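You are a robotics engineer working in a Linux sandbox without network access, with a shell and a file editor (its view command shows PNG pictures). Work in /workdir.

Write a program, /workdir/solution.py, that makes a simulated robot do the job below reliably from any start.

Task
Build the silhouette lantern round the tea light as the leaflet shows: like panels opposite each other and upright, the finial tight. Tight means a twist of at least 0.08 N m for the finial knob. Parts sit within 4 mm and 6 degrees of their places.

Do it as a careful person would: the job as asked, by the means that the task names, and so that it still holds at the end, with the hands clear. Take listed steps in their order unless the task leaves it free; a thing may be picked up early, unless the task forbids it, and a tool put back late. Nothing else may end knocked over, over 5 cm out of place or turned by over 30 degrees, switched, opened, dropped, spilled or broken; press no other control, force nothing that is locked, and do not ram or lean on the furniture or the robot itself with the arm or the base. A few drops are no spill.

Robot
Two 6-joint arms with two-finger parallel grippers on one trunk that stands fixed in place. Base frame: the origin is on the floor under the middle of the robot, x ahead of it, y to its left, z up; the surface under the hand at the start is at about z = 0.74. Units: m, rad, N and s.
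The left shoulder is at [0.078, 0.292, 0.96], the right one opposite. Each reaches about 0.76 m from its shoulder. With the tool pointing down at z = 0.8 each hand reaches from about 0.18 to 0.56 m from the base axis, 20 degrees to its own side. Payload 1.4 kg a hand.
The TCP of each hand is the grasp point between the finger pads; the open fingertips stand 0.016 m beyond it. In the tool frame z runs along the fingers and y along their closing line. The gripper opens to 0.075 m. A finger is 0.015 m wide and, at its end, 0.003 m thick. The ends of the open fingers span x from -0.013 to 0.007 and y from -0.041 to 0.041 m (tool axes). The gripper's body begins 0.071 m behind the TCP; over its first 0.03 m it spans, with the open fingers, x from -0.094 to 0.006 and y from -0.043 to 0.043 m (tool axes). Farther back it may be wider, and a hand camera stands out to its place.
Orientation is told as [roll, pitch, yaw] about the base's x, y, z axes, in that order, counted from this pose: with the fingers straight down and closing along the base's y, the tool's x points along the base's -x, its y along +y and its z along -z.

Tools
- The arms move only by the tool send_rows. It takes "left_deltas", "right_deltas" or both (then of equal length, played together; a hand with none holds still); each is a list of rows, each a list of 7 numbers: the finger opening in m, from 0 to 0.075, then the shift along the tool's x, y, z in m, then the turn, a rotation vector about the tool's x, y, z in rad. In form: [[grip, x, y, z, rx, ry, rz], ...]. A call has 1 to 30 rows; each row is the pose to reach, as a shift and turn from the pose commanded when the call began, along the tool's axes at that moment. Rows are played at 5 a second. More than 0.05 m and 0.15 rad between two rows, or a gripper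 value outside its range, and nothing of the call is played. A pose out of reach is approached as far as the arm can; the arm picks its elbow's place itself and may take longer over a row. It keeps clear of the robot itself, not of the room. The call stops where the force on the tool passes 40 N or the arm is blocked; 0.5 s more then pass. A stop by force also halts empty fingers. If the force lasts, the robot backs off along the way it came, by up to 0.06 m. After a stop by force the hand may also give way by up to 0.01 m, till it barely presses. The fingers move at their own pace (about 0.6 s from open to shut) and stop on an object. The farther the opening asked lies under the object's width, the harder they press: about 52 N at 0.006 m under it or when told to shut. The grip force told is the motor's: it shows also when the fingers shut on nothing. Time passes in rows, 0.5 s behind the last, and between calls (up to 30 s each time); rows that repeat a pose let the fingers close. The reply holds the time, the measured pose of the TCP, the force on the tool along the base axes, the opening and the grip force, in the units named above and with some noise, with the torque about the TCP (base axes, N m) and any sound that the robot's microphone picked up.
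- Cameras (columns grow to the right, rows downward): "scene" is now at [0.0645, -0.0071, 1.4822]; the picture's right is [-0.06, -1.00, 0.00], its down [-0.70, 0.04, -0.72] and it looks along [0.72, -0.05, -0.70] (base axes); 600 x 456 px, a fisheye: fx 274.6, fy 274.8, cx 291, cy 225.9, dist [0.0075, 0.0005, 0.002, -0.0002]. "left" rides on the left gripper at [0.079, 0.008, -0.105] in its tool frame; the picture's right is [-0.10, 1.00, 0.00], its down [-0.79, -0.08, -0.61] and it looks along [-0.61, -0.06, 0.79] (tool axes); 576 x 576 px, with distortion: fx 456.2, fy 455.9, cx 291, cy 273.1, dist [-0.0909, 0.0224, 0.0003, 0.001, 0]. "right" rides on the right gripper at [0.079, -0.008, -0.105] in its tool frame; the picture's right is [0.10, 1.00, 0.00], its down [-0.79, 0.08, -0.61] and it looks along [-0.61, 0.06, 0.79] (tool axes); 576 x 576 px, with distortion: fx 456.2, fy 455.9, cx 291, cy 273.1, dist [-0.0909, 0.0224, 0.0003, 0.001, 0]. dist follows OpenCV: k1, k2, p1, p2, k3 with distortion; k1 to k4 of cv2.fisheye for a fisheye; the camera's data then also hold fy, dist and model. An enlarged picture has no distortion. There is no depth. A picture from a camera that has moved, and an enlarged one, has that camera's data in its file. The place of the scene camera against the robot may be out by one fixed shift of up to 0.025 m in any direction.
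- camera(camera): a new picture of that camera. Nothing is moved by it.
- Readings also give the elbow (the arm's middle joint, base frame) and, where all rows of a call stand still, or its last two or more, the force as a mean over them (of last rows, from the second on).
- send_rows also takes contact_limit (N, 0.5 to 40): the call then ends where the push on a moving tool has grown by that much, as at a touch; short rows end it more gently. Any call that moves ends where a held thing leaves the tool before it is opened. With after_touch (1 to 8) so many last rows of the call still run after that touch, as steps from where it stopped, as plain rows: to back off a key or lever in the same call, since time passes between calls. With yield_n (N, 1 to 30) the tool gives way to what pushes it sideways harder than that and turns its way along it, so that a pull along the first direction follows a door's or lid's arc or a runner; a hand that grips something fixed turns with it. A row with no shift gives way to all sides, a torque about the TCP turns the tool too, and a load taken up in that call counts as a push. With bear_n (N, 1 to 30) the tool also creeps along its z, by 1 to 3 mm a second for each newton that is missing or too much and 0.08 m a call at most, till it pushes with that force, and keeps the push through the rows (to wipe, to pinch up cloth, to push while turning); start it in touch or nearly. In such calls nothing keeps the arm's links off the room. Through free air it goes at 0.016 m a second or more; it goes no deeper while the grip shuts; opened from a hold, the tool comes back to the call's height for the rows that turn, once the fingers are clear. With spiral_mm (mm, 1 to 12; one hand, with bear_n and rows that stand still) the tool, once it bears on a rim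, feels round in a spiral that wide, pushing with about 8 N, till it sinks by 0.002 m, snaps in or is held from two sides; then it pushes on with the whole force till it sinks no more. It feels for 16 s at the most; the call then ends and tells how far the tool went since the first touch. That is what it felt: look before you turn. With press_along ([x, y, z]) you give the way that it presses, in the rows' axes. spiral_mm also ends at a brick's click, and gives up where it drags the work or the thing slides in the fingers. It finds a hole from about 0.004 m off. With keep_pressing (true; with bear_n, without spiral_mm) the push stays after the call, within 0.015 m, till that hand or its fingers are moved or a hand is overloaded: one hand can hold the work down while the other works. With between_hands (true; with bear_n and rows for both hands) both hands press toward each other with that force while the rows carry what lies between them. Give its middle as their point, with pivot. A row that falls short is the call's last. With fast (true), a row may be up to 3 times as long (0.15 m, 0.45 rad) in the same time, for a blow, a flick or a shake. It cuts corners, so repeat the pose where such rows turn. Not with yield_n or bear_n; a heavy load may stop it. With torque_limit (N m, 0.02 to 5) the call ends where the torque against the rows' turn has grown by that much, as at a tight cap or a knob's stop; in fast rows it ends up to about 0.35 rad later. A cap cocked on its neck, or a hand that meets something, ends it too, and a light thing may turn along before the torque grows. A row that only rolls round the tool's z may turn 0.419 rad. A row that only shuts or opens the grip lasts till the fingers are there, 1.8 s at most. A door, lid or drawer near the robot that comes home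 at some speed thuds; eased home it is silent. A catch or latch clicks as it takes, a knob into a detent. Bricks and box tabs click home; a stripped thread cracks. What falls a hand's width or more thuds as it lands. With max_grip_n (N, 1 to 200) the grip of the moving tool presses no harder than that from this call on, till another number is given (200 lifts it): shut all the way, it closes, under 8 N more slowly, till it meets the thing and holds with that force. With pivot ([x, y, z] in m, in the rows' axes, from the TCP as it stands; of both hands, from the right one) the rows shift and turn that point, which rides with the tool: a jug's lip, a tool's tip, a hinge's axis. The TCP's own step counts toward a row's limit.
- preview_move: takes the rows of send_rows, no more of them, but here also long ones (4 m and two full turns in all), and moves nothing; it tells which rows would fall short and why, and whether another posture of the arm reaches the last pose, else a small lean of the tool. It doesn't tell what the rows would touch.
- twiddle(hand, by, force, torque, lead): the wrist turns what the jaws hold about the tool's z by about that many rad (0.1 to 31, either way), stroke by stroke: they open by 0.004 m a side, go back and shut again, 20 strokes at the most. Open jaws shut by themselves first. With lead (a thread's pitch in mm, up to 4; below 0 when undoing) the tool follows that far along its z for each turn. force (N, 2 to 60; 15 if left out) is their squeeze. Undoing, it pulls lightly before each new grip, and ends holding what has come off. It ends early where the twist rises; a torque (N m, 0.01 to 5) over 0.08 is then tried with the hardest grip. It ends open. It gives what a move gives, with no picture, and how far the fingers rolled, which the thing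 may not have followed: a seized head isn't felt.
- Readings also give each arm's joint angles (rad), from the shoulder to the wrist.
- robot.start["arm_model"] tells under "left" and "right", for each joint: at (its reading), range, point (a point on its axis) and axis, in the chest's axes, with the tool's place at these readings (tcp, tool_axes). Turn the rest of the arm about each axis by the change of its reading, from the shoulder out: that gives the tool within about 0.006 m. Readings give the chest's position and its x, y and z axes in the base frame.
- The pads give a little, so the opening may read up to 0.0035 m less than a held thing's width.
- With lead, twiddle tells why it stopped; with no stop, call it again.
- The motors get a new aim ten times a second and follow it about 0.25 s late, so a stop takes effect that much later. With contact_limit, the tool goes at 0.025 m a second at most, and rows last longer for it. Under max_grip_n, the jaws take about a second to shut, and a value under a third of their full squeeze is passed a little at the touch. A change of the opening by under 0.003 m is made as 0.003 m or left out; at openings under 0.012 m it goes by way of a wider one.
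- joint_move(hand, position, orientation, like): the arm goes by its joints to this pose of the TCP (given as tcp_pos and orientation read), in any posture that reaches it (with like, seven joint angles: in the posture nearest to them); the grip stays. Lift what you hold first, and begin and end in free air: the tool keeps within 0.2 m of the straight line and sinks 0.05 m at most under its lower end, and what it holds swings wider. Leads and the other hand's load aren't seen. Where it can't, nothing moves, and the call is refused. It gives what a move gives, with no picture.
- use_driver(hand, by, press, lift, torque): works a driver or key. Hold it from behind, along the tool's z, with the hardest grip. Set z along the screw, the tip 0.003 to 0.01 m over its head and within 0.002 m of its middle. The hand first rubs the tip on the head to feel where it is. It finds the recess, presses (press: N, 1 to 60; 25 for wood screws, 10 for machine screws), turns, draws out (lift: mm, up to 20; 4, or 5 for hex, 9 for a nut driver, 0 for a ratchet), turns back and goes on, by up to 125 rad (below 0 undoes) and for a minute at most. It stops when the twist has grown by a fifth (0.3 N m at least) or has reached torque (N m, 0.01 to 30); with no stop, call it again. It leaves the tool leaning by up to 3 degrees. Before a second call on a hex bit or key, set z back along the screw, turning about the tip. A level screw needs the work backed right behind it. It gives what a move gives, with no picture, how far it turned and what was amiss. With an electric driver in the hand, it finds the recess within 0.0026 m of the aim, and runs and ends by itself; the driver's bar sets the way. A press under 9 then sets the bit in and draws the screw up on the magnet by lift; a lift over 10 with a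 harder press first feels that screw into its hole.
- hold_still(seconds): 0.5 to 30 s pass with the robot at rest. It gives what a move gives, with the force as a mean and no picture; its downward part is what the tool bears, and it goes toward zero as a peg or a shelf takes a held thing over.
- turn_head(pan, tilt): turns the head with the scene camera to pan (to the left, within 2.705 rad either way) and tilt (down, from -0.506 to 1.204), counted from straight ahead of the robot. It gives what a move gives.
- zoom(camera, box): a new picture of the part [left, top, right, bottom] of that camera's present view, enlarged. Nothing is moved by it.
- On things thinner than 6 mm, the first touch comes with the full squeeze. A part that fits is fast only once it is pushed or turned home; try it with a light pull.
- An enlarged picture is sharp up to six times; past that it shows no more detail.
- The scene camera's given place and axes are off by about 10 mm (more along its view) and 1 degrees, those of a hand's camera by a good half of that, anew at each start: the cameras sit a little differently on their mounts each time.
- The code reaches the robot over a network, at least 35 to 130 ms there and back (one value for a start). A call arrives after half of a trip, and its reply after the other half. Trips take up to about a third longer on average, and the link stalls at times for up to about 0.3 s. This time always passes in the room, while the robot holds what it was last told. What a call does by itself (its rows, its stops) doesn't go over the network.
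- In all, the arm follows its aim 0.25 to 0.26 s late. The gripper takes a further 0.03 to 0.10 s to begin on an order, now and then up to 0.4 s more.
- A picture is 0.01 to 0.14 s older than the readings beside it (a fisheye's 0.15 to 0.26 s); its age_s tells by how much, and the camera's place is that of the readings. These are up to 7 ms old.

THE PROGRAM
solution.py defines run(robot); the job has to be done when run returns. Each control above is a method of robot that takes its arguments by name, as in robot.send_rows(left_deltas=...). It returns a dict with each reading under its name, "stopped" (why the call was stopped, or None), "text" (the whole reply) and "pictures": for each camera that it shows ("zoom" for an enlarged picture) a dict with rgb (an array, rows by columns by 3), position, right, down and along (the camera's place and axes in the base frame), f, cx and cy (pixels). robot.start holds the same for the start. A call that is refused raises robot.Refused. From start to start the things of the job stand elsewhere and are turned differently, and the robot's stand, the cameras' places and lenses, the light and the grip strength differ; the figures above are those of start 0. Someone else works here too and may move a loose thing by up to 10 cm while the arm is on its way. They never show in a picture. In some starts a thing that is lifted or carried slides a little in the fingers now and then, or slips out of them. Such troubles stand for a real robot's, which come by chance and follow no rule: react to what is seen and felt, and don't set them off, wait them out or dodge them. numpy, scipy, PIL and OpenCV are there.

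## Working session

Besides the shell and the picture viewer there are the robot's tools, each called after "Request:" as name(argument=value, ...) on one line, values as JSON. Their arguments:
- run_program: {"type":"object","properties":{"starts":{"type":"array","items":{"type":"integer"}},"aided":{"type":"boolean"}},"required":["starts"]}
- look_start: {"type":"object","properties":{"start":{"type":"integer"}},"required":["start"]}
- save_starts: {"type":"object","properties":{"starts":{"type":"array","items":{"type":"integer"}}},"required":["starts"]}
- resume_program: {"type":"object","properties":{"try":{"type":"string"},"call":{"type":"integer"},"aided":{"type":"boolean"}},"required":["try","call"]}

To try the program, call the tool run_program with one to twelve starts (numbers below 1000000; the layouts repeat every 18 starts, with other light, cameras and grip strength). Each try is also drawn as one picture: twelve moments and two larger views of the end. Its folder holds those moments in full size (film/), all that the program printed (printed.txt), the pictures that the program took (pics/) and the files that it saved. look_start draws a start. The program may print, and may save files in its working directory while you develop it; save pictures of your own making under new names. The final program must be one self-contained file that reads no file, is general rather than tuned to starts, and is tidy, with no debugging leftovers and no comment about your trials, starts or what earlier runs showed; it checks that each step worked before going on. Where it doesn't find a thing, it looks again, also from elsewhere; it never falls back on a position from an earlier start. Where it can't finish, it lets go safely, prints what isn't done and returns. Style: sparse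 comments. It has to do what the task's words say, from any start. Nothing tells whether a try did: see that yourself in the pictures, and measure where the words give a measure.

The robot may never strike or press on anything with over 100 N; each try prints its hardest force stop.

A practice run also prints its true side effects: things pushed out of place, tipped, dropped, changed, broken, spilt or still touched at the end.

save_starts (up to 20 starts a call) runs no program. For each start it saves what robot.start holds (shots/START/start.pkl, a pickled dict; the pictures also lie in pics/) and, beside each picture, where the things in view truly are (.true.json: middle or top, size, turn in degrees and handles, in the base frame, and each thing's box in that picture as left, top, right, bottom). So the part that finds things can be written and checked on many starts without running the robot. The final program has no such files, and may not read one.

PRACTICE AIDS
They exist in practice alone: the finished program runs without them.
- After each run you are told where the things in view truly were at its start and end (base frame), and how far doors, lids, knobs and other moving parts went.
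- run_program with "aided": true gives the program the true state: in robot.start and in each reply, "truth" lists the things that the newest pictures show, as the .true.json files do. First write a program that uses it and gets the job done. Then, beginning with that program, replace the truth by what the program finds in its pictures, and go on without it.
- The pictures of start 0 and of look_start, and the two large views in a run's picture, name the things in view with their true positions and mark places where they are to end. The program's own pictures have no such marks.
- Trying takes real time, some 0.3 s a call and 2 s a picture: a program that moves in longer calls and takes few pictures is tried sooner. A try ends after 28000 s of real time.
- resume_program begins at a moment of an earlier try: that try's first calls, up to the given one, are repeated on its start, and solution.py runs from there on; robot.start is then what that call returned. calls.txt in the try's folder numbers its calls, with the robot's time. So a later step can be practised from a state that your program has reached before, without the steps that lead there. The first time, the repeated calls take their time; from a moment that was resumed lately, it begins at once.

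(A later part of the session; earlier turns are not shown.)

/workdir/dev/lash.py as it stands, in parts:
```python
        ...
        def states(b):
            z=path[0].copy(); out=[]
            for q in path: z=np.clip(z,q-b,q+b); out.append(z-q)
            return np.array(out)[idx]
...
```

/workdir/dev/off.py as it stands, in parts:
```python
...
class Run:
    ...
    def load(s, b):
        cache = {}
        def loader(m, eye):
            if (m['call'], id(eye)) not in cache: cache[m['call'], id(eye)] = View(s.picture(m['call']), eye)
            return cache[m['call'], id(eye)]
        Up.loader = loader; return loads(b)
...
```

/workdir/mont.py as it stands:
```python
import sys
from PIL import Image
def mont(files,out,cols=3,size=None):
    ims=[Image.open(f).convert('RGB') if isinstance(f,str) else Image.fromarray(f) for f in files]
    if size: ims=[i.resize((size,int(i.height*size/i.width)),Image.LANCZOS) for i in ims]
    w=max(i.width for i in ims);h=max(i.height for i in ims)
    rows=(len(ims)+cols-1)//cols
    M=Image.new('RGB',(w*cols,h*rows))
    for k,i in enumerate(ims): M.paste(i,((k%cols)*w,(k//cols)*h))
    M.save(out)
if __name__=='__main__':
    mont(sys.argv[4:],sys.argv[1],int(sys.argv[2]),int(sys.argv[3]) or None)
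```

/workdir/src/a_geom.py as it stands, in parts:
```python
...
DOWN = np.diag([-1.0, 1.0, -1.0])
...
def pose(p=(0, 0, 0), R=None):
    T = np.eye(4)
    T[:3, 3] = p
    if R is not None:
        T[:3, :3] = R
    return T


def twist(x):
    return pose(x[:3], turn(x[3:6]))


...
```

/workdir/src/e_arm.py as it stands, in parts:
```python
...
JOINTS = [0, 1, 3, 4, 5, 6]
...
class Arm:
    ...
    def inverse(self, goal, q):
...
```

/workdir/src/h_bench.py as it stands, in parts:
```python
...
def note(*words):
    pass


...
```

```bash
cd /workdir && for s in 1 8; do cut -c1-170 runs/013_start$s/notes.txt | grep -v "^##" | grep -v "^ *File\|^    \|confirm\|watch" | sed 's/  */ /g'; done
```

```text
 32 f15 tuned 6 0.0 [ -2.1 -0.9 19. -15.9 -5.1 -4.6 0.1 -0.6 5.6 0.9 -2.4 4.3 -4.5 6.4 1.1] [2.1 1.4 2.8 7.5 5.1 2.9]
 50 f24 tuned 6 0.004 [ 0.1 2.4 1.8 -28.8 9.1 -6.9 -7. 0.9 1.1 2.3 0.1 -2.2 0.7 -0.7 -0.2] [0.5 0.6 1.6 2.4 2.8 2.1]
 53 f25 spot tea light 0.6 [-3.3 -2.1 0.2 2.7 2. 0. ]
 56 f25 take left 0.0 [ 1.1 1. 1. 3.3 -4.9 -2. ] 0.036
 65 f30 line up [0.8 1. 0.4] [ 1.3 -5.6 -0.9] 0.73
 68 f32 light down [-0.6 0.9 -0.4 2.9 -2. 3.7]
 76 f35 spot post 0.89 [-2.2 2.5 0.1 10. -2.6 -0.2]
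 82 f35 take left 10.0 [ 0.6 1.6 0. 0.8 -0.7 3.8] 0.0116
 89 f39 line up [-1.3 1.9 -0.8] [ 4. 5.4 -0.4] 0.91
 95 f41 corner [-0.9 -0.7 -5. ] [-171.4 -176.7 0.6] 0.88
 99 f43 down [ 0.2 0.2 -19.8] [-0.1 4.2 3.8] 0.87
 107 f46 spot post 0.89 [-1.2 2.2 -0.1 7. -7.1 -0.6]
 112 f46 take left 10.0 [-2.1 0.6 -1.2 1.5 4.2 4.1] 0.0116
 121 f51 line up [-1.3 -1.8 -0.5] [-3.7 8.8 0.1] 0.92
 127 f53 corner [-0.8 -0.6 -4.2] [ 183.1 -177.6 6. ] 0.89
 131 f55 down [ 0.2 0.2 -19.6] [ 1.1 -0.7 -4.7] 0.75
 139 f58 spot post 0.89 [-0.7 -0.1 -1.1 -0.8 -9.1 -1.8]
 143 f58 take left 0.0 [-0.2 -1.1 -0.3 0.5 4.4 3.6] 0.0116
 151 f62 line up [-3.1 0.8 -0.8] [ 5.1 6.3 -7.1] 0.93
 154 f64 line up [-0.37 -0.1 -0.36] [ 1.3 1. -6. ] 0.93
 160 f66 corner [-0.6 -0.6 -4.3] [ 175.7 -176.7 4.3] 0.93
 164 f68 down [ 0.2 0.3 -19.6] [-0.1 -3.6 4.1] 0.89
 172 f71 spot post 0.89 [-3.4 0.1 0.1 0.4 4.4 -0.3]
 175 f71 take left 0.0 [-1.6 -1.1 -1.4 -2.1 1.9 8.5] 0.0116
 179 f73 slid? 0.68 0.78 [ 0.6 0. 0. -0. 25. 0. ]
 182 f76 line up [-0.1 0.7 -1.2] [-3.5 1.4 -2.7] 0.93
 188 f78 corner [-0.4 -0.5 -3.5] [ 180. -174.7 1.4] 0.92
 192 f80 down [ 0. 0.3 -20.9] [ 9.6 3. -6.4] 0.92
 200 f83 spot panel 0.74 [ -6.8 -3.4 -0.1 -87.1 0.1 1.3]
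 204 f83 take right 30.0 [-0.1 -0.6 -1. -1.3 -0.2 0.4] 0.0012
 212 f86 slid? 0.63 0.76 [7.5 0. 0. 0. 0. 0. ]
 215 f89 line up [ 1. -4.1 -2.6] [-7.5 3. -1.3] 0.79
 218 f91 line up [ 1.8 1.4 -0.7] [ 0.9 -2.3 -2.9] 0.81
 221 f93 line up [-3.6 -1.4 -5.3] [-6.9 12. 5.6] 0.82
 224 f95 line up [-0.32 0.3 -0.99] [ 0.2 -1.1 2.6] 0.79
 228 f97 hook [-31.8 0.9 80.8] tops [-37.9 -1.3] [35.2 -1.1] [0.81 0.76 0.91]
 232 f99 hook [-34.7 -1.8 79.2] tops [-35.1 0.1] [38.4 1.5] [0.79 0.85 0.91]
 235 f101 level [-36.1 -2.6 79.9] tops [-35.5 -0.2] [39.4 2.2] [0.76 0.91 0.93]
 238 f103 centre [-33.1 0.9 79.1] tops [-37.6 -4.6] [36.5 -0.5] [0.77 0.64 0.92]
 245 f107 line up [-1.2 -1.6 -1.9] [-3.9 7.7 -0.9] 0.78
 248 f109 line up [-0.5 -0.7 -1.2] [-1. 3.7 -0.1] 0.8
 252 f111 hook [-31.5 1. 80.1] tops [-38.5 -2.3] [35.2 -0.6] [0.81 0.75 0.92]
 256 f113 hook [-35. -1.6 80.5] tops [-34.9 -0.5] [38.3 1.2] [0.79 0.9 0.91]
 259 f115 level [-36.1 -2.4 79.3] tops [-35.5 0.3] [39.4 2.3] [0.76 0.9 0.93]
 262 f117 centre [-33. -0.2 78.5] tops [-35.4 -0. ] [36.4 -0.2] [0.78 0.9 0.9 ]
 265 f119 half [-31.9 0.3 48.6] tops [-36.5 -0.3] [35.7 -0.5] [0.79 0.91 0.92]
 268 f121 down [-31.8 0.1 2.2] tops [-36.4 -0. ] [36.4 -0.1] [0.92 0.92 0.9 ]
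 276 f124 spot panel 0.95 [ -0.2 -2.1 -0.1 -128.1 -0.1 3.9]
 282 f124 take right 20.0 [-0.2 -0.3 -2.7 4. 1.8 -3. ] 0.0012
 292 f129 line up [-0.7 -3.3 -3. ] [-10.1 7.4 -0.4] 0.86
 295 f131 line up [2.1 1.7 3.3] [10.3 -8.5 -2.6] 0.89
 298 f133 line up [1.3 1.7 1. ] [ 8.1 -2.3 -0.4] 0.89
 301 f135 line up [0.95 0.67 0.71] [ 3.8 -2.4 -0.7] 0.87
 305 f137 hook [-34.2 1.1 78.4] tops [-32.1 1.2] [38.3 -0.9] [0.83 0.57 0.95]
 308 f139 level [-35.4 0.6 76.9] tops [-35.9 0.5] [38.9 -0.9] [0.83 0.83 0.93]
 311 f141 centre [-35.1 0.2 75.3] tops [-36. -0.1] [38.6 -0.3] [0.85 0.87 0.96]
 315 f143 centre [-33.2 -0.4 74.7] tops [-35.7 0.4] [38.2 0.9] [0.83 0.84 0.95]
 319 f145 centre [-33.1 0.2 74.5] tops [-35.8 -0.1] [36.4 -0.6] [0.81 0.87 0.93]
 322 f147 half [-32.5 -0.4 52.2] tops [-35.9 0.5] [35.9 0.3] [0.81 0.89 0.95]
 325 f149 slid? 0.68 0.69 [1.5 0. 0. 0. 0. 0. ]
 325 f149 down [-32.9 -0.5 0.7] tops [-35.6 0.5] [36.3 0.3] [0.84 0.92 0.87]
 333 f152 spot panel 0.89 [ -0.8 -0.8 -0.1 -124. 0.1 3.2]
 337 f152 take right 30.0 [ 0.1 -1.3 -0.5 0.3 0.8 1.7] 0.0012
 347 f157 line up [-1.8 1.1 -1.6] [ 3.5 4.5 -1.8] 0.87
 350 f159 line up [2.3 2.1 2.6] [ 7.9 -3. 0.7] 0.91
 353 f161 line up [ 0.01 0.83 -0.31] [ 3.1 1.5 -1.9] 0.89
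 357 f163 hook [-34. -0.9 78.1] tops [-34.1 0.3] [38.3 0.3] [0.93 0.44 0.92]
 360 f165 level [-35.5 -0.7 79.3] tops [-35.7 0. ] [39.3 0. ] [0.86 0.77 0.92]
 363 f167 centre [-35.1 -0.4 76.4] tops [-35.9 -0.1] [38.8 -0. ] [0.87 0.87 0.92]
 367 f169 centre [-35.1 -0.4 69.5] tops [-36.3 -0.4] [38.8 -0.4] [0.88 0.87 0.93]
 371 f171 centre [-35. -0.2 72. ] tops [-36.1 -0.5] [38.7 -0.7] [0.87 0.88 0.94]
 380 f175 line up [1. 0.1 0.9] [ 1.2 -3.6 7.3] 0.82
 384 f177 hook [-31.8 -2.6 81.2] tops [-38. 1.7] [35.6 1.4] [0.94 0.88 0.91]
 388 f179 hook [-34.6 0.6 80.7] tops [-35. -0.5] [38.5 -2.2] [0.85 0.86 0.93]
 391 f181 level [-35.5 0.9 79. ] tops [-35.7 -0.2] [39.5 -2.2] [0.82 0.89 0.93]
 394 f183 centre [-34.7 -0.2 74.4] tops [-35.9 -0.4] [38.4 0.1] [0.83 0.91 0.93]
 398 f185 centre [-34.9 -0.4 75.2] tops [-35.9 -0.4] [38.7 -0.5] [0.83 0.86 0.93]
 402 f187 centre [-34.8 -0.5 71.7] tops [-36. -0.5] [38.4 -0.5] [0.86 0.87 0.93]
 411 f191 line up [ 0.5 -1.1 1.1] [-1.7 -1.5 1. ] 0.89
 415 f193 hook [-31.8 -2.4 80.9] tops [-38. 1.7] [35.4 1.7] [0.9 0.87 0.91]
 419 f195 hook [-34.7 -0.7 81.5] tops [-35.1 -0. ] [38.3 -0.4] [0.91 0.85 0.91]
 422 f197 level [-35.5 0.8 79. ] tops [-35.7 -0.6] [39.2 -1.3] [0.84 0.83 0.94]
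 425 f199 centre [-34.6 -1.3 74.4] tops [-35.9 0.3] [38.2 0.4] [0.86 0.89 0.92]
 429 f201 centre [-31.6 -0.2 73.7] tops [-36.7 -0.1] [35.6 -0.5] [0.85 0.87 0.91]
 432 f203 half [-32.8 0.1 47.3] tops [-35.8 -0.6] [36.7 -0.5] [0.82 0.91 0.95]
 435 f205 down [-32.3 -0.2 0.3] tops [-35.9 -0.5] [36.4 -1. ] [0.91 0.96 0.9 ]
 443 f208 spot panel 0.9 [ 1.6 -1.9 -0.3 -128.1 -0.4 2.3]
 449 f208 take right 20.0 [ 0.9 -0.5 2.7 -1.8 -8.5 -1.8] 0.0012
 453 f210 slid? 0.67 0.76 [-0. -0. -6. 0. 0. 0.]
 456 f213 line up [-2.9 1.6 -0.3] [ 5.3 10.6 -9.5] 0.88
 459 f215 line up [ 0.5 -1.5 -1.5] [-2.4 5.7 -1.7] 0.9
 462 f217 line up [-1. 1. -2.] [-4.6 -0. 7.5] 0.89
 466 f219 hook [-34.4 1. 80.5] tops [-35.1 -0.3] [38.5 -2.9] [0.9 0.79 0.8 ]
 469 f221 level [-35.3 0.5 79.6] tops [-35.9 0.1] [39.3 -1.8] [0.9 0.83 0.83]
 472 f223 centre [-34. -1.2 75.4] tops [-35.9 0.3] [37.8 0.4] [0.91 0.87 0.9 ]
 476 f225 centre [-32.6 -0.5 75.9] tops [-35.7 -0.4] [36.6 -0.5] [0.92 0.83 0.86]
 479 f227 half [-31.3 0.4 52.9] tops [-36.5 -0.6] [35.4 -0.4] [0.89 0.85 0.86]
 482 f229 down [-32.1 0.6 1.1] tops [-35.6 -0.6] [36.1 -0.9] [0.66 0.93 0.8 ]
 490 f232 spot roof 0.8 [-1.9 0.6 1. 1.6 3.1 -5.6]
 495 f232 take right 17.0 [-1.5 0.9 -0.2 2.9 7. 4.1] 0.0264
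 504 f237 line up [-1.4 -1.9 -2.9] [-13.2 7. -4.4] 0.76
 507 f239 line up [-2.4 -1.9 -6.3] [-9.5 12.3 -1.3] 0.78
 510 f241 line up [-1.6 -1.1 -3. ] [-7.3 8.9 -0.8] 0.77
 513 f243 line up [-1.2 -1.1 -2.7] [-7.9 7.5 2.5] 0.75
 516 f245 roof down [ 0.1 -0. 1. 1.7 -3. -0.2]
 519 f247 roof round [-0.2 0.2 0.9 0.4 -0.8 1.8]
 527 f250 spot finial 0.76 [ 0. 1.2 0.5 0.7 0.6 -0. ]
 531 f250 take right 20.0 [ 0.2 0.3 1. -2.9 -2.8 1.1] 0.0248
 537 f254 far [-0.2 -2.1 14. ] [ 1.5 -2. ] [-0.2 -0.3 81.6] 0.82 0.75 [-9.4, -4.7, -4.5] [-0.04, -0.09, -0.07]
 540 f256 line up [-1. -0. 0.1] [-3.8 -1.8 -0.9] 0.8
 543 f258 line up [-0.49 -0.28 0.08] [-0.2 0.7 1.7] 0.82
 546 f260 down [ 0.2 0.5 -1.1] [-2.3 -7.8] [-0.6 -0.9 81.8] 0.82 0.75 [3.7, 2.3, 2.0] [-0.07, 0.1, 0.06]
 549 f262 stroke 0 [ 0.8 0. -1.3] [-11.4 -0.5] [-0.4 -0.1 81.8] 0.85 0.78 [-6.4, -6.6, -2.0] [0.07, 0.0, 0.1]
 557 f264 stroke 1 [ 0.7 -0.1 -1.6] [-9.4 1.3] [-0.4 0.2 81.8] 0.84 0.79 [-6.9, -7.5, 0.1] [0.05, 0.0, 0.09]
 565 f266 stroke 2 [ 0.8 -0.1 -1.8] [-11.4 0.9] [-0.4 -0. 81.8] 0.82 0.79 [-6.2, -7.0, 0.3] [0.04, 0.02, 0.07]
 574 f268 stroke 3 [ 0.7 -0. -2. ] [-10.5 0.5] [ 0.1 0. 81.8] 0.82 0.79 [-5.6, -6.8, -0.4] [0.0, -0.01, 0.09]
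 583 f270 stroke 4 [ 0.6 -0. -2.2] [-8.6 0.8] [-0.6 -0.1 81.9] 0.8 0.79 [-6.1, -7.9, 0.7] [0.06, 0.0, 0.1]
 592 f272 stroke 5 [ 0.6 0.1 -2.4] [-7.7 -1.4] [-0.3 0.2 81.9] 0.8 0.79 [-7.3, -6.7, 0.2] [0.04, 0.0, 0.11]
 601 f274 stroke 6 [ 0.6 0.1 -2.7] [-8.1 -0.9] [-0.6 0.3 81.9] 0.8 0.8 [-5.0, -5.7, 0.4] [0.0, 0.02, 0.08]
 610 f276 slid? 0.33 0.56 [ 3.1 0. 4.3 -0. 50. 0. ]
 610 f277 stroke 7 [ 0.6 0.2 -2.8] [-10.2 -1.6] [-0.1 1.1 82.2] 0.79 0.79 [-0.6, -1.3, 1.8] [0.13, 0.01, 0.11]
 618 f279 stroke 8 [ 0.5 -0.2 -3.1] [-8.9 2.9] [-0.7 1. 81.8] 0.81 0.78 [-1.4, -2.5, 2.8] [0.11, 0.03, 0.06]
 626 f281 stroke 9 [ 0.4 -0. -3.3] [-6.5 0.7] [-1. 0.9 81.8] 0.79 0.79 [-6.8, -6.7, 0.0] [0.09, -0.02, 0.1]
 635 f283 stroke 10 [ 0.2 -0.2 -3.6] [-3.7 3.3] [-1.2 0. 81.8] 0.8 0.8 [-5.8, -6.0, -0.6] [0.08, 0.04, 0.07]
 644 f285 slid? 0.31 0.41 [ 1.5 0. -12. 0. 0. 0. ]
Traceback (most recent call last):
<run_path>.Failed: the finial isn't seen in the hand

calls 644 cpu 133 fits 285
 33 f15 tuned 6 0.0 [-16.9 4.8 10.4 -28.4 -29.9 50. -7.9 3.2 4.5 3.1 1. 0.2 1.4 6.7 -1.7] [2.6 1.2 1.8 2.1 4.1 6.9]
 51 f24 tuned 6 0.0042 [ 11.6 2. 6.3 -10.2 33.9 -45.7 -0.1 1. 2.2 6.6 -0.2 -12.1 1.1 -2. -1. ] [1.3 1.3 2.2 6.1 8.3 3.7]
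 55 f25 spot tea light 0.54 [-3.4 7.3 -2.2 5.2 5.4 -0. ]
 59 f25 take left 0.0 [-0.3 -1.3 0.4 -3.9 2.7 -3.2] 0.0365
 68 f30 line up [ 0. -0.9 2.1] [ 0.5 -9.6 -5.8] 0.7
 71 f32 light down [ 0.8 -0.4 0.9 -2.4 5.4 2.7]
 79 f35 spot post 0.87 [-4.7 7. -0.1 9.8 0.3 0.1]
 84 f35 take left 20.0 [-0.6 0.7 -0.1 3.1 2. -2. ] 0.0114
 91 f39 line up [-1. 1.9 -3.2] [7.3 5.9 0.1] 0.95
 97 f41 corner [ 0.1 -0.1 -1.1] [-173.1 172.8 -1.3] 0.9
 101 f43 down [ -0. -0.2 -19.6] [-13.1 4.5 -0.9] 0.9
 109 f46 spot post 0.85 [-4.1 5.2 -0.2 2.9 -0.1 -0.3]
 113 f46 take left 10.0 [-0.8 1.9 -1.2 4.1 6.2 2.8] 0.0114
 122 f51 line up [-1.7 2.1 -5.8] [14.3 10.2 0.7] 0.89
 125 f53 line up [-0.1 1. -3.1] [ 5.4 -0.3 -2.5] 0.89
 131 f55 corner [ 0.5 0.3 -1. ] [-179.8 175. 1.7] 0.9
 135 f57 down [ 0.2 0.2 -19.4] [-2.2 2.8 6.5] 0.89
 143 f60 spot post 0.89 [-2.9 3.2 -0.5 3.2 -1.3 -0.4]
 147 f60 take left 10.0 [-0. 0.8 0.2 3.2 -1.4 -0.9] 0.0114
 156 f65 line up [ 0.5 2.7 -2.3] [14.4 1. 2.7] 0.89
 159 f67 line up [-1.1 0.3 -2.4] [ 3.1 4.4 -3.5] 0.85
 165 f69 corner [-0.1 -0.5 -1.7] [-177.6 173.6 -2.5] 0.89
 169 f71 down [ 0.1 -0.1 -19.7] [-6.8 5.6 -2.3] 0.93
 177 f74 spot post 0.84 [-3.3 4.1 -0.2 -1.7 3.8 0.1]
 183 f74 take left 0.0 [-0.1 1.3 -2.3 4.7 2.3 -0.6] 0.0114
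 190 f78 line up [ 0.93 0.16 -0.64] [ 7.7 -2.8 -6.5] 0.89
 196 f80 corner [-0.5 -0.4 -3.3] [-180.7 173. 0.3] 0.88
 200 f82 down [ 0.1 0.2 -19.2] [-3.4 5.8 6.4] 0.86
 208 f85 spot panel 0.9 [ -1.4 -2.3 -0.3 -95.5 0.4 4.7]
 212 f85 take right 10.0 [-0.7 1.7 -1.3 6.4 4.3 -1.8] 0.0012
 223 f90 line up [-0.9 -2.8 -1.6] [-5.7 6.1 -1.8] 0.83
 226 f92 line up [0.5 0.12 0.14] [ 5. 1.5 -0.5] 0.85
 230 f94 hook [-31.5 1. 78.6] tops [-37.5 -0.9] [35.7 -0.8] [0.84 0.8 0.93]
 234 f96 hook [-34.3 0.8 77.7] tops [-35.2 -0.4] [38.6 -1. ] [0.8 0.76 0.93]
 237 f98 level [-35.8 0.2 79.9] tops [-35.9 0.2] [39.5 0. ] [0.83 0.82 0.91]
 240 f100 centre [-33.9 -0.6 77.6] tops [-35.8 0.5] [38.5 0.9] [0.79 0.81 0.92]
 244 f102 centre [-32.3 -0.2 73.9] tops [-36.4 0.4] [35.8 -0.2] [0.78 0.8 0.91]
 247 f104 half [-31.8 -0.2 51. ] tops [-36.6 0.4] [35.4 0.4] [0.81 0.81 0.94]
 250 f106 slid? 0.45 0.49 [ 1.5 -0. 0. 0. 0. 0. ]
 250 f106 down [-32.2 -0.4 0.6] tops [-35.5 0.6] [36.2 0.1] [0.57 0.67 0.92]
 258 f109 spot panel 0.94 [ -0.5 -2.1 -0.2 -126.5 0.1 7.2]
 264 f109 take right 10.0 [-0.1 -3.5 1.6 -8.4 1.9 4.2] 0.0012
 271 f113 line up [ 0.41 -0.46 0.19] [-3.6 0.6 -0.7] 0.8
 275 f115 hook [-31.2 1.1 78.7] tops [-34.2 -0.1] [35.1 -1.4] [0.75 0.78 0.94]
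 278 f117 level [-33.8 0.8 87.6] tops [-35. -0.8] [35.4 -2.3] [0.76 0.8 0.9 ]
 281 f119 centre [-31.4 0.7 87.7] tops [-37.5 -0.8] [35.4 -2.2] [0.76 0.89 0.9 ]
 288 f123 line up [-0.9 -1.3 -1.1] [-3.1 2.1 -2.7] 0.78
 292 f125 slid? 0.68 0.7 [-2. -0. 1.3 0. 25. 0. ]
 292 f125 hook [-31.6 2. 79.8] tops [-34.4 -1.3] [35. -1.9] [0.8 0.79 0.91]
 295 f127 slid? 0.7 0.72 [-2. 0. 1.3 0. 25. 0. ]
 295 f127 level [-32.7 1.3 77.8] tops [-35.1 -0.6] [38.2 -1.3] [0.74 0.69 0.91]
 298 f129 slid? 0.7 0.71 [-2. -0. 1.3 0. 25. 0. ]
 298 f129 centre [-32.6 0.6 76.1] tops [-35.2 0.2] [35.8 -0.4] [0.74 0.69 0.91]
 301 f131 half [-31.8 -0.3 49.9] tops [-37.1 0.3] [35. 0.3] [0.72 0.77 0.93]
 304 f133 slid? 0.51 0.53 [3. 0. 0. 0. 0. 0.]
 304 f133 down [-32.1 0.6 1.3] tops [-36.7 -0.1] [34.9 -0.3] [0.6 0.66 0.84]
 312 f136 spot panel 0.88 [ -1. -2.1 -0.3 -124.6 -0.1 5.6]
 316 f136 take right 10.0 [0.1 0.6 0.3 1.2 0.1 4.5] 0.0013
 326 f141 line up [ 0. -2.6 -2.3] [-3.2 6. -4.2] 0.81
 329 f143 line up [-0.47 -0.13 -0.39] [-2.6 -1.2 3.3] 0.81
 333 f145 hook [-34.6 -0.9 79.8] tops [-34.9 0.5] [38.5 1. ] [0.79 0.78 0.92]
 336 f147 level [-35.6 -0. 79.3] tops [-35.7 -0.5] [39.3 0. ] [0.8 0.85 0.92]
 339 f149 centre [-33.7 -0.3 76.2] tops [-35.6 -0.3] [37.4 -0.5] [0.79 0.82 0.94]
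 342 f151 half [-32.9 0.7 51.2] tops [-35.8 -0.5] [36.9 -0.6] [0.77 0.88 0.92]
 345 f153 down [-32.1 0.4 0.9] tops [-36.3 -0.5] [35.8 -0.8] [0.72 0.92 0.83]
 353 f156 spot panel 0.89 [ 0.9 -2.1 -0.1 -127.5 0.1 4.7]
 358 f156 take right 10.0 [ 0.8 -1.4 -0.2 -1.8 -0.3 2.5] 0.0013
 365 f160 line up [-1.6 -1.1 -0.7] [2.2 3.3 1. ] 0.8
 368 f162 line up [-1.6 0.2 -2.2] [ 2.9 3.7 -11.1] 0.79
 371 f164 line up [-0.34 -0.15 -0.59] [2.6 0.3 2.2] 0.8
 375 f166 hook [-34.6 -0.6 79.2] tops [-35.1 0.5] [38.3 0.6] [0.81 0.85 0.83]
 378 f168 level [-35.7 0.1 78.9] tops [-35.9 -0.5] [38.9 -0.6] [0.81 0.87 0.86]
 381 f170 centre [-34. 0.7 76.7] tops [-35.9 -0.6] [38.3 -1.3] [0.81 0.89 0.83]
 385 f172 centre [-32.1 0.6 75.8] tops [-36.4 -0.6] [35.5 -0.6] [0.83 0.84 0.82]
 388 f174 half [-31.4 0.8 51.6] tops [-36.6 -0.6] [34.9 -0.6] [0.72 0.87 0.84]
 391 f176 down [-31.3 0.2 1.2] tops [-38.1 0.1] [34.7 -0.4] [0.43 0.79 0.77]
 398 f180 line up [ 1.8 -2.2 0.2] [ 2.6 -3. -1.9] 0.81
 401 f182 line up [-0.7 0.4 -1.3] [-2.7 -0.9 -7. ] 0.8
 405 f184 hook [-31.6 -2. 80.2] tops [-38. 1.3] [35. 0.9] [0.8 0.83 0.81]
 409 f186 hook [-35. -0.6 81.5] tops [-35.1 0.5] [38. 0.6] [0.81 0.89 0.81]
 412 f188 level [-35.7 0.1 79.5] tops [-35.8 -0.6] [38.9 -1.1] [0.82 0.85 0.86]
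 415 f190 centre [-32.9 -0.5 77.2] tops [-38.4 -0. ] [36. -0.] [0.81 0.89 0.82]
 422 f194 line up [ 1.4 -2.2 0.7] [-1.9 -2.7 -3.6] 0.79
 425 f196 line up [-2.4 1.5 -2.8] [-0.5 8. -3.2] 0.81
 428 f198 line up [ 1.3 -1. -1.3] [-2.2 2.6 3.4] 0.78
 432 f200 hook [-35. -0.7 81.4] tops [-35.1 0.3] [38.2 0.3] [0.8 0.92 0.83]
 435 f202 level [-35.6 -0.4 79.4] tops [-35.8 -0.3] [38.9 -0.7] [0.82 0.86 0.81]
 438 f204 centre [-32.2 -0.1 75.7] tops [-36.3 -0.5] [35.4 -0.6] [0.82 0.92 0.83]
 441 f206 half [-31.4 0.3 50.9] tops [-36.7 -0.6] [35.2 -0.2] [0.74 0.89 0.86]
 444 f208 down [-32.3 0.4 0.9] tops [-37. -0.6] [34.7 -1. ] [0.48 0.88 0.72]
 452 f211 spot roof 0.85 [-1. -0.3 0.5 -1.8 -0.6 3.8]
 457 f211 take right 0.0 [ 2.1 2.7 -5.4 11. -11.1 2.2] 0.0268
 463 f214 slid? 0.42 0.47 [ 1.5 -0. -9. 0. 0. 0. ]
 466 f217 line up [-0.2 -2.4 -5.9] [-11.9 7.6 2. ] 0.51
 469 f219 line up [-1.2 -1.4 -4.6] [ 1.3 0.8 -3.4] 0.45
 472 f221 line up [ 0.5 -1.1 -2.9] [-18.9 7.1 2. ] 0.56
 475 f223 line up [ 0.2 -2.9 -6.5] [11.7 9. 5.2] 0.45
 478 f225 roof down [ 0.1 -2.2 -0.1 -10.8 3.9 -1.6]
 481 f227 roof round [ 0.7 0.5 -0.1 5.8 3.4 -1.6]
 489 f230 spot finial 0.77 [ 2.1 3.3 0.4 2.7 -2. -0. ]
 495 f230 take right 10.0 [ 1.6 -1.3 -1.9 -4.7 -6.4 -3.5] 0.0252
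 503 f235 far [ 2.5 -2.4 11.7] [ 7.5 -2.9] [ 0.5 0.5 81.6] 0.64 0.79 [-6.0, -4.4, -3.2] [0.06, 0.02, 0.08]
 506 f237 line up [ 1.3 -0.3 -2. ] [-4. 4.1 4.7] 0.64
 509 f239 line up [-1. 0.2 -4.2] [-5.5 -4.7 7.2] 0.63
 512 f241 line up [-0. -1.4 -3. ] [-3.5 5.3 -4.8] 0.62
 515 f243 line up [-1.5 -0.5 -2.4] [-2.6 3.5 3.5] 0.6
 518 f245 down [-0.5 0.1 -1.3] [ 5.7 -2.4] [-0.7 0.3 81.7] 0.61 0.77 [-1.5, 1.0, 4.1] [-0.13, 0.01, 0.05]
 521 f247 stroke 0 [-0.3 0.2 -1. ] [ 0.9 -5.9] [-0.9 -1. 81.2] 0.81 0.76 [5.1, 4.6, 2.5] [0.03, -0.02, 0.09]
 529 f249 stroke 1 [-0. -0. -1.4] [-2.2 -0.9] [-0.6 -3.1 81.1] 0.83 0.76 [5.6, 5.0, 1.9] [-0.01, 0.04, 0.08]
 538 f251 stroke 2 [ 0.1 0. -1.6] [-2.8 -1.7] [-0.2 -3.3 81.2] 0.82 0.77 [4.3, 4.3, 1.0] [0.04, 0.04, 0.06]
 546 f253 stroke 3 [-0.1 -0. -1.8] [-0.5 -2. ] [ 0.4 -3.3 81.1] 0.83 0.8 [5.4, 4.3, 1.7] [0.08, 0.02, 0.05]
 554 f255 stroke 4 [-0.2 0.1 -2.1] [ 3. -3.5] [ 0.1 -2.7 81. ] 0.83 0.79 [4.6, 4.0, 1.2] [0.08, -0.01, 0.11]
 563 f257 stroke 5 [ 0.1 0.1 -2.4] [-0.5 -2.2] [-0.4 -2.1 81. ] 0.8 0.81 [5.4, 3.8, 2.4] [-0.01, 0.07, 0.08]
 571 f259 stroke 6 [-0.1 0.2 -2.6] [ 1.3 -2.6] [-0.4 -1.6 81. ] 0.82 0.79 [6.0, 4.1, 2.7] [0.01, -0.01, 0.09]
 580 f261 stroke 7 [-0.1 0.2 -2.8] [ 1.6 -3.7] [ 0.6 -0.8 81.1] 0.82 0.8 [4.3, 2.8, 2.8] [0.01, 0.02, 0.14]
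 588 f263 stroke 8 [ 0. 0.2 -3.1] [ 1.2 -3.1] [-0. -0.5 81.2] 0.82 0.79 [5.8, 3.4, 2.6] [-0.01, 0.1, 0.06]
 596 f265 stroke 9 [ 0.1 0.2 -3.2] [-2. -4.2] [-0.5 -0.3 81.3] 0.79 0.8 [5.4, 2.5, 2.3] [0.02, 0.05, 0.1]
 604 f267 slid? 0.25 0.28 [-5.7 0. 1.8 0. 50. 0. ]
Traceback (most recent call last):
<run_path>.Failed: the finial isn't seen in the hand

calls 604 cpu 124 fits 267
```

```bash
cd /workdir && cat > dev/fric.py <<'EOF'
exec(open('/workdir/dev/off.py').read())
def moves(name):
    r=Run(name); job=r.load(r.states['0'][1]); out={}
    for a in job.arms:
        a.lash=0; rows=[]; cmd=None; prev=None
        for n,(nm,k,rep) in enumerate(r.log):
            aims=[]
            if nm=='joint_move' and k['hand']==a.name:
                cmd=pose(k['position'],Rotation.from_euler('xyz',k['orientation']).as_matrix()@DOWN); qa=a.inverse(cmd,np.array(k['like'])[JOINTS])
            if nm=='send_rows' and a.name+'_deltas' in k:
                for row in k[a.name+'_deltas']: T=cmd@twist(np.array(row[1:])); qa=a.inverse(T,qa); aims.append(qa)
                cmd=T
            if a.name+'_tcp_pos' in rep:
                a.note(rep)
                if len(aims)>2 and prev is not None: rows.append((n,a.motors-prev,aims[-1]-a.motors,np.array(aims),prev))
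                prev=a.motors
        out[a.name]=rows
    return out
if __name__=='__main__':
    W,H=300,220; im=Image.new('RGB',(W*6,H*2*len(sys.argv[1:])),'white'); d=ImageDraw.Draw(im)
    for s,name in enumerate(sys.argv[1:]):
        for i,(arm,rows) in enumerate(moves(name).items()):
            for j in range(6):
                ox,oy=W*j+W/2,H*(2*s+i)+H/2
                d.line([ox-W/2,oy,ox+W/2,oy],fill='grey'); d.line([ox,oy-H/2,ox,oy+H/2],fill='grey'); d.rectangle([ox-W/2,oy-H/2,ox+W/2,oy+H/2],outline='black')
                for v in (-40,-30,-20,-10,10,20,30,40): d.line([ox-W/2,oy-v*2.5,ox+W/2,oy-v*2.5],fill=(230,230,230))
                for n,dq,lag,aims,prev in rows:
                    x=np.arcsinh(dq[j]*1000/4)*25; y=lag[j]*2500
                    if abs(y)<H/2: d.ellipse([ox+x-1.5,oy-y-1.5,ox+x+1.5,oy-y+1.5],fill='red' if len(aims)<=4 else 'blue')
    im.save('/tmp/a.png')
EOF
python3 dev/fric.py 013_start0 013_start1
```

```text
(no output)
```

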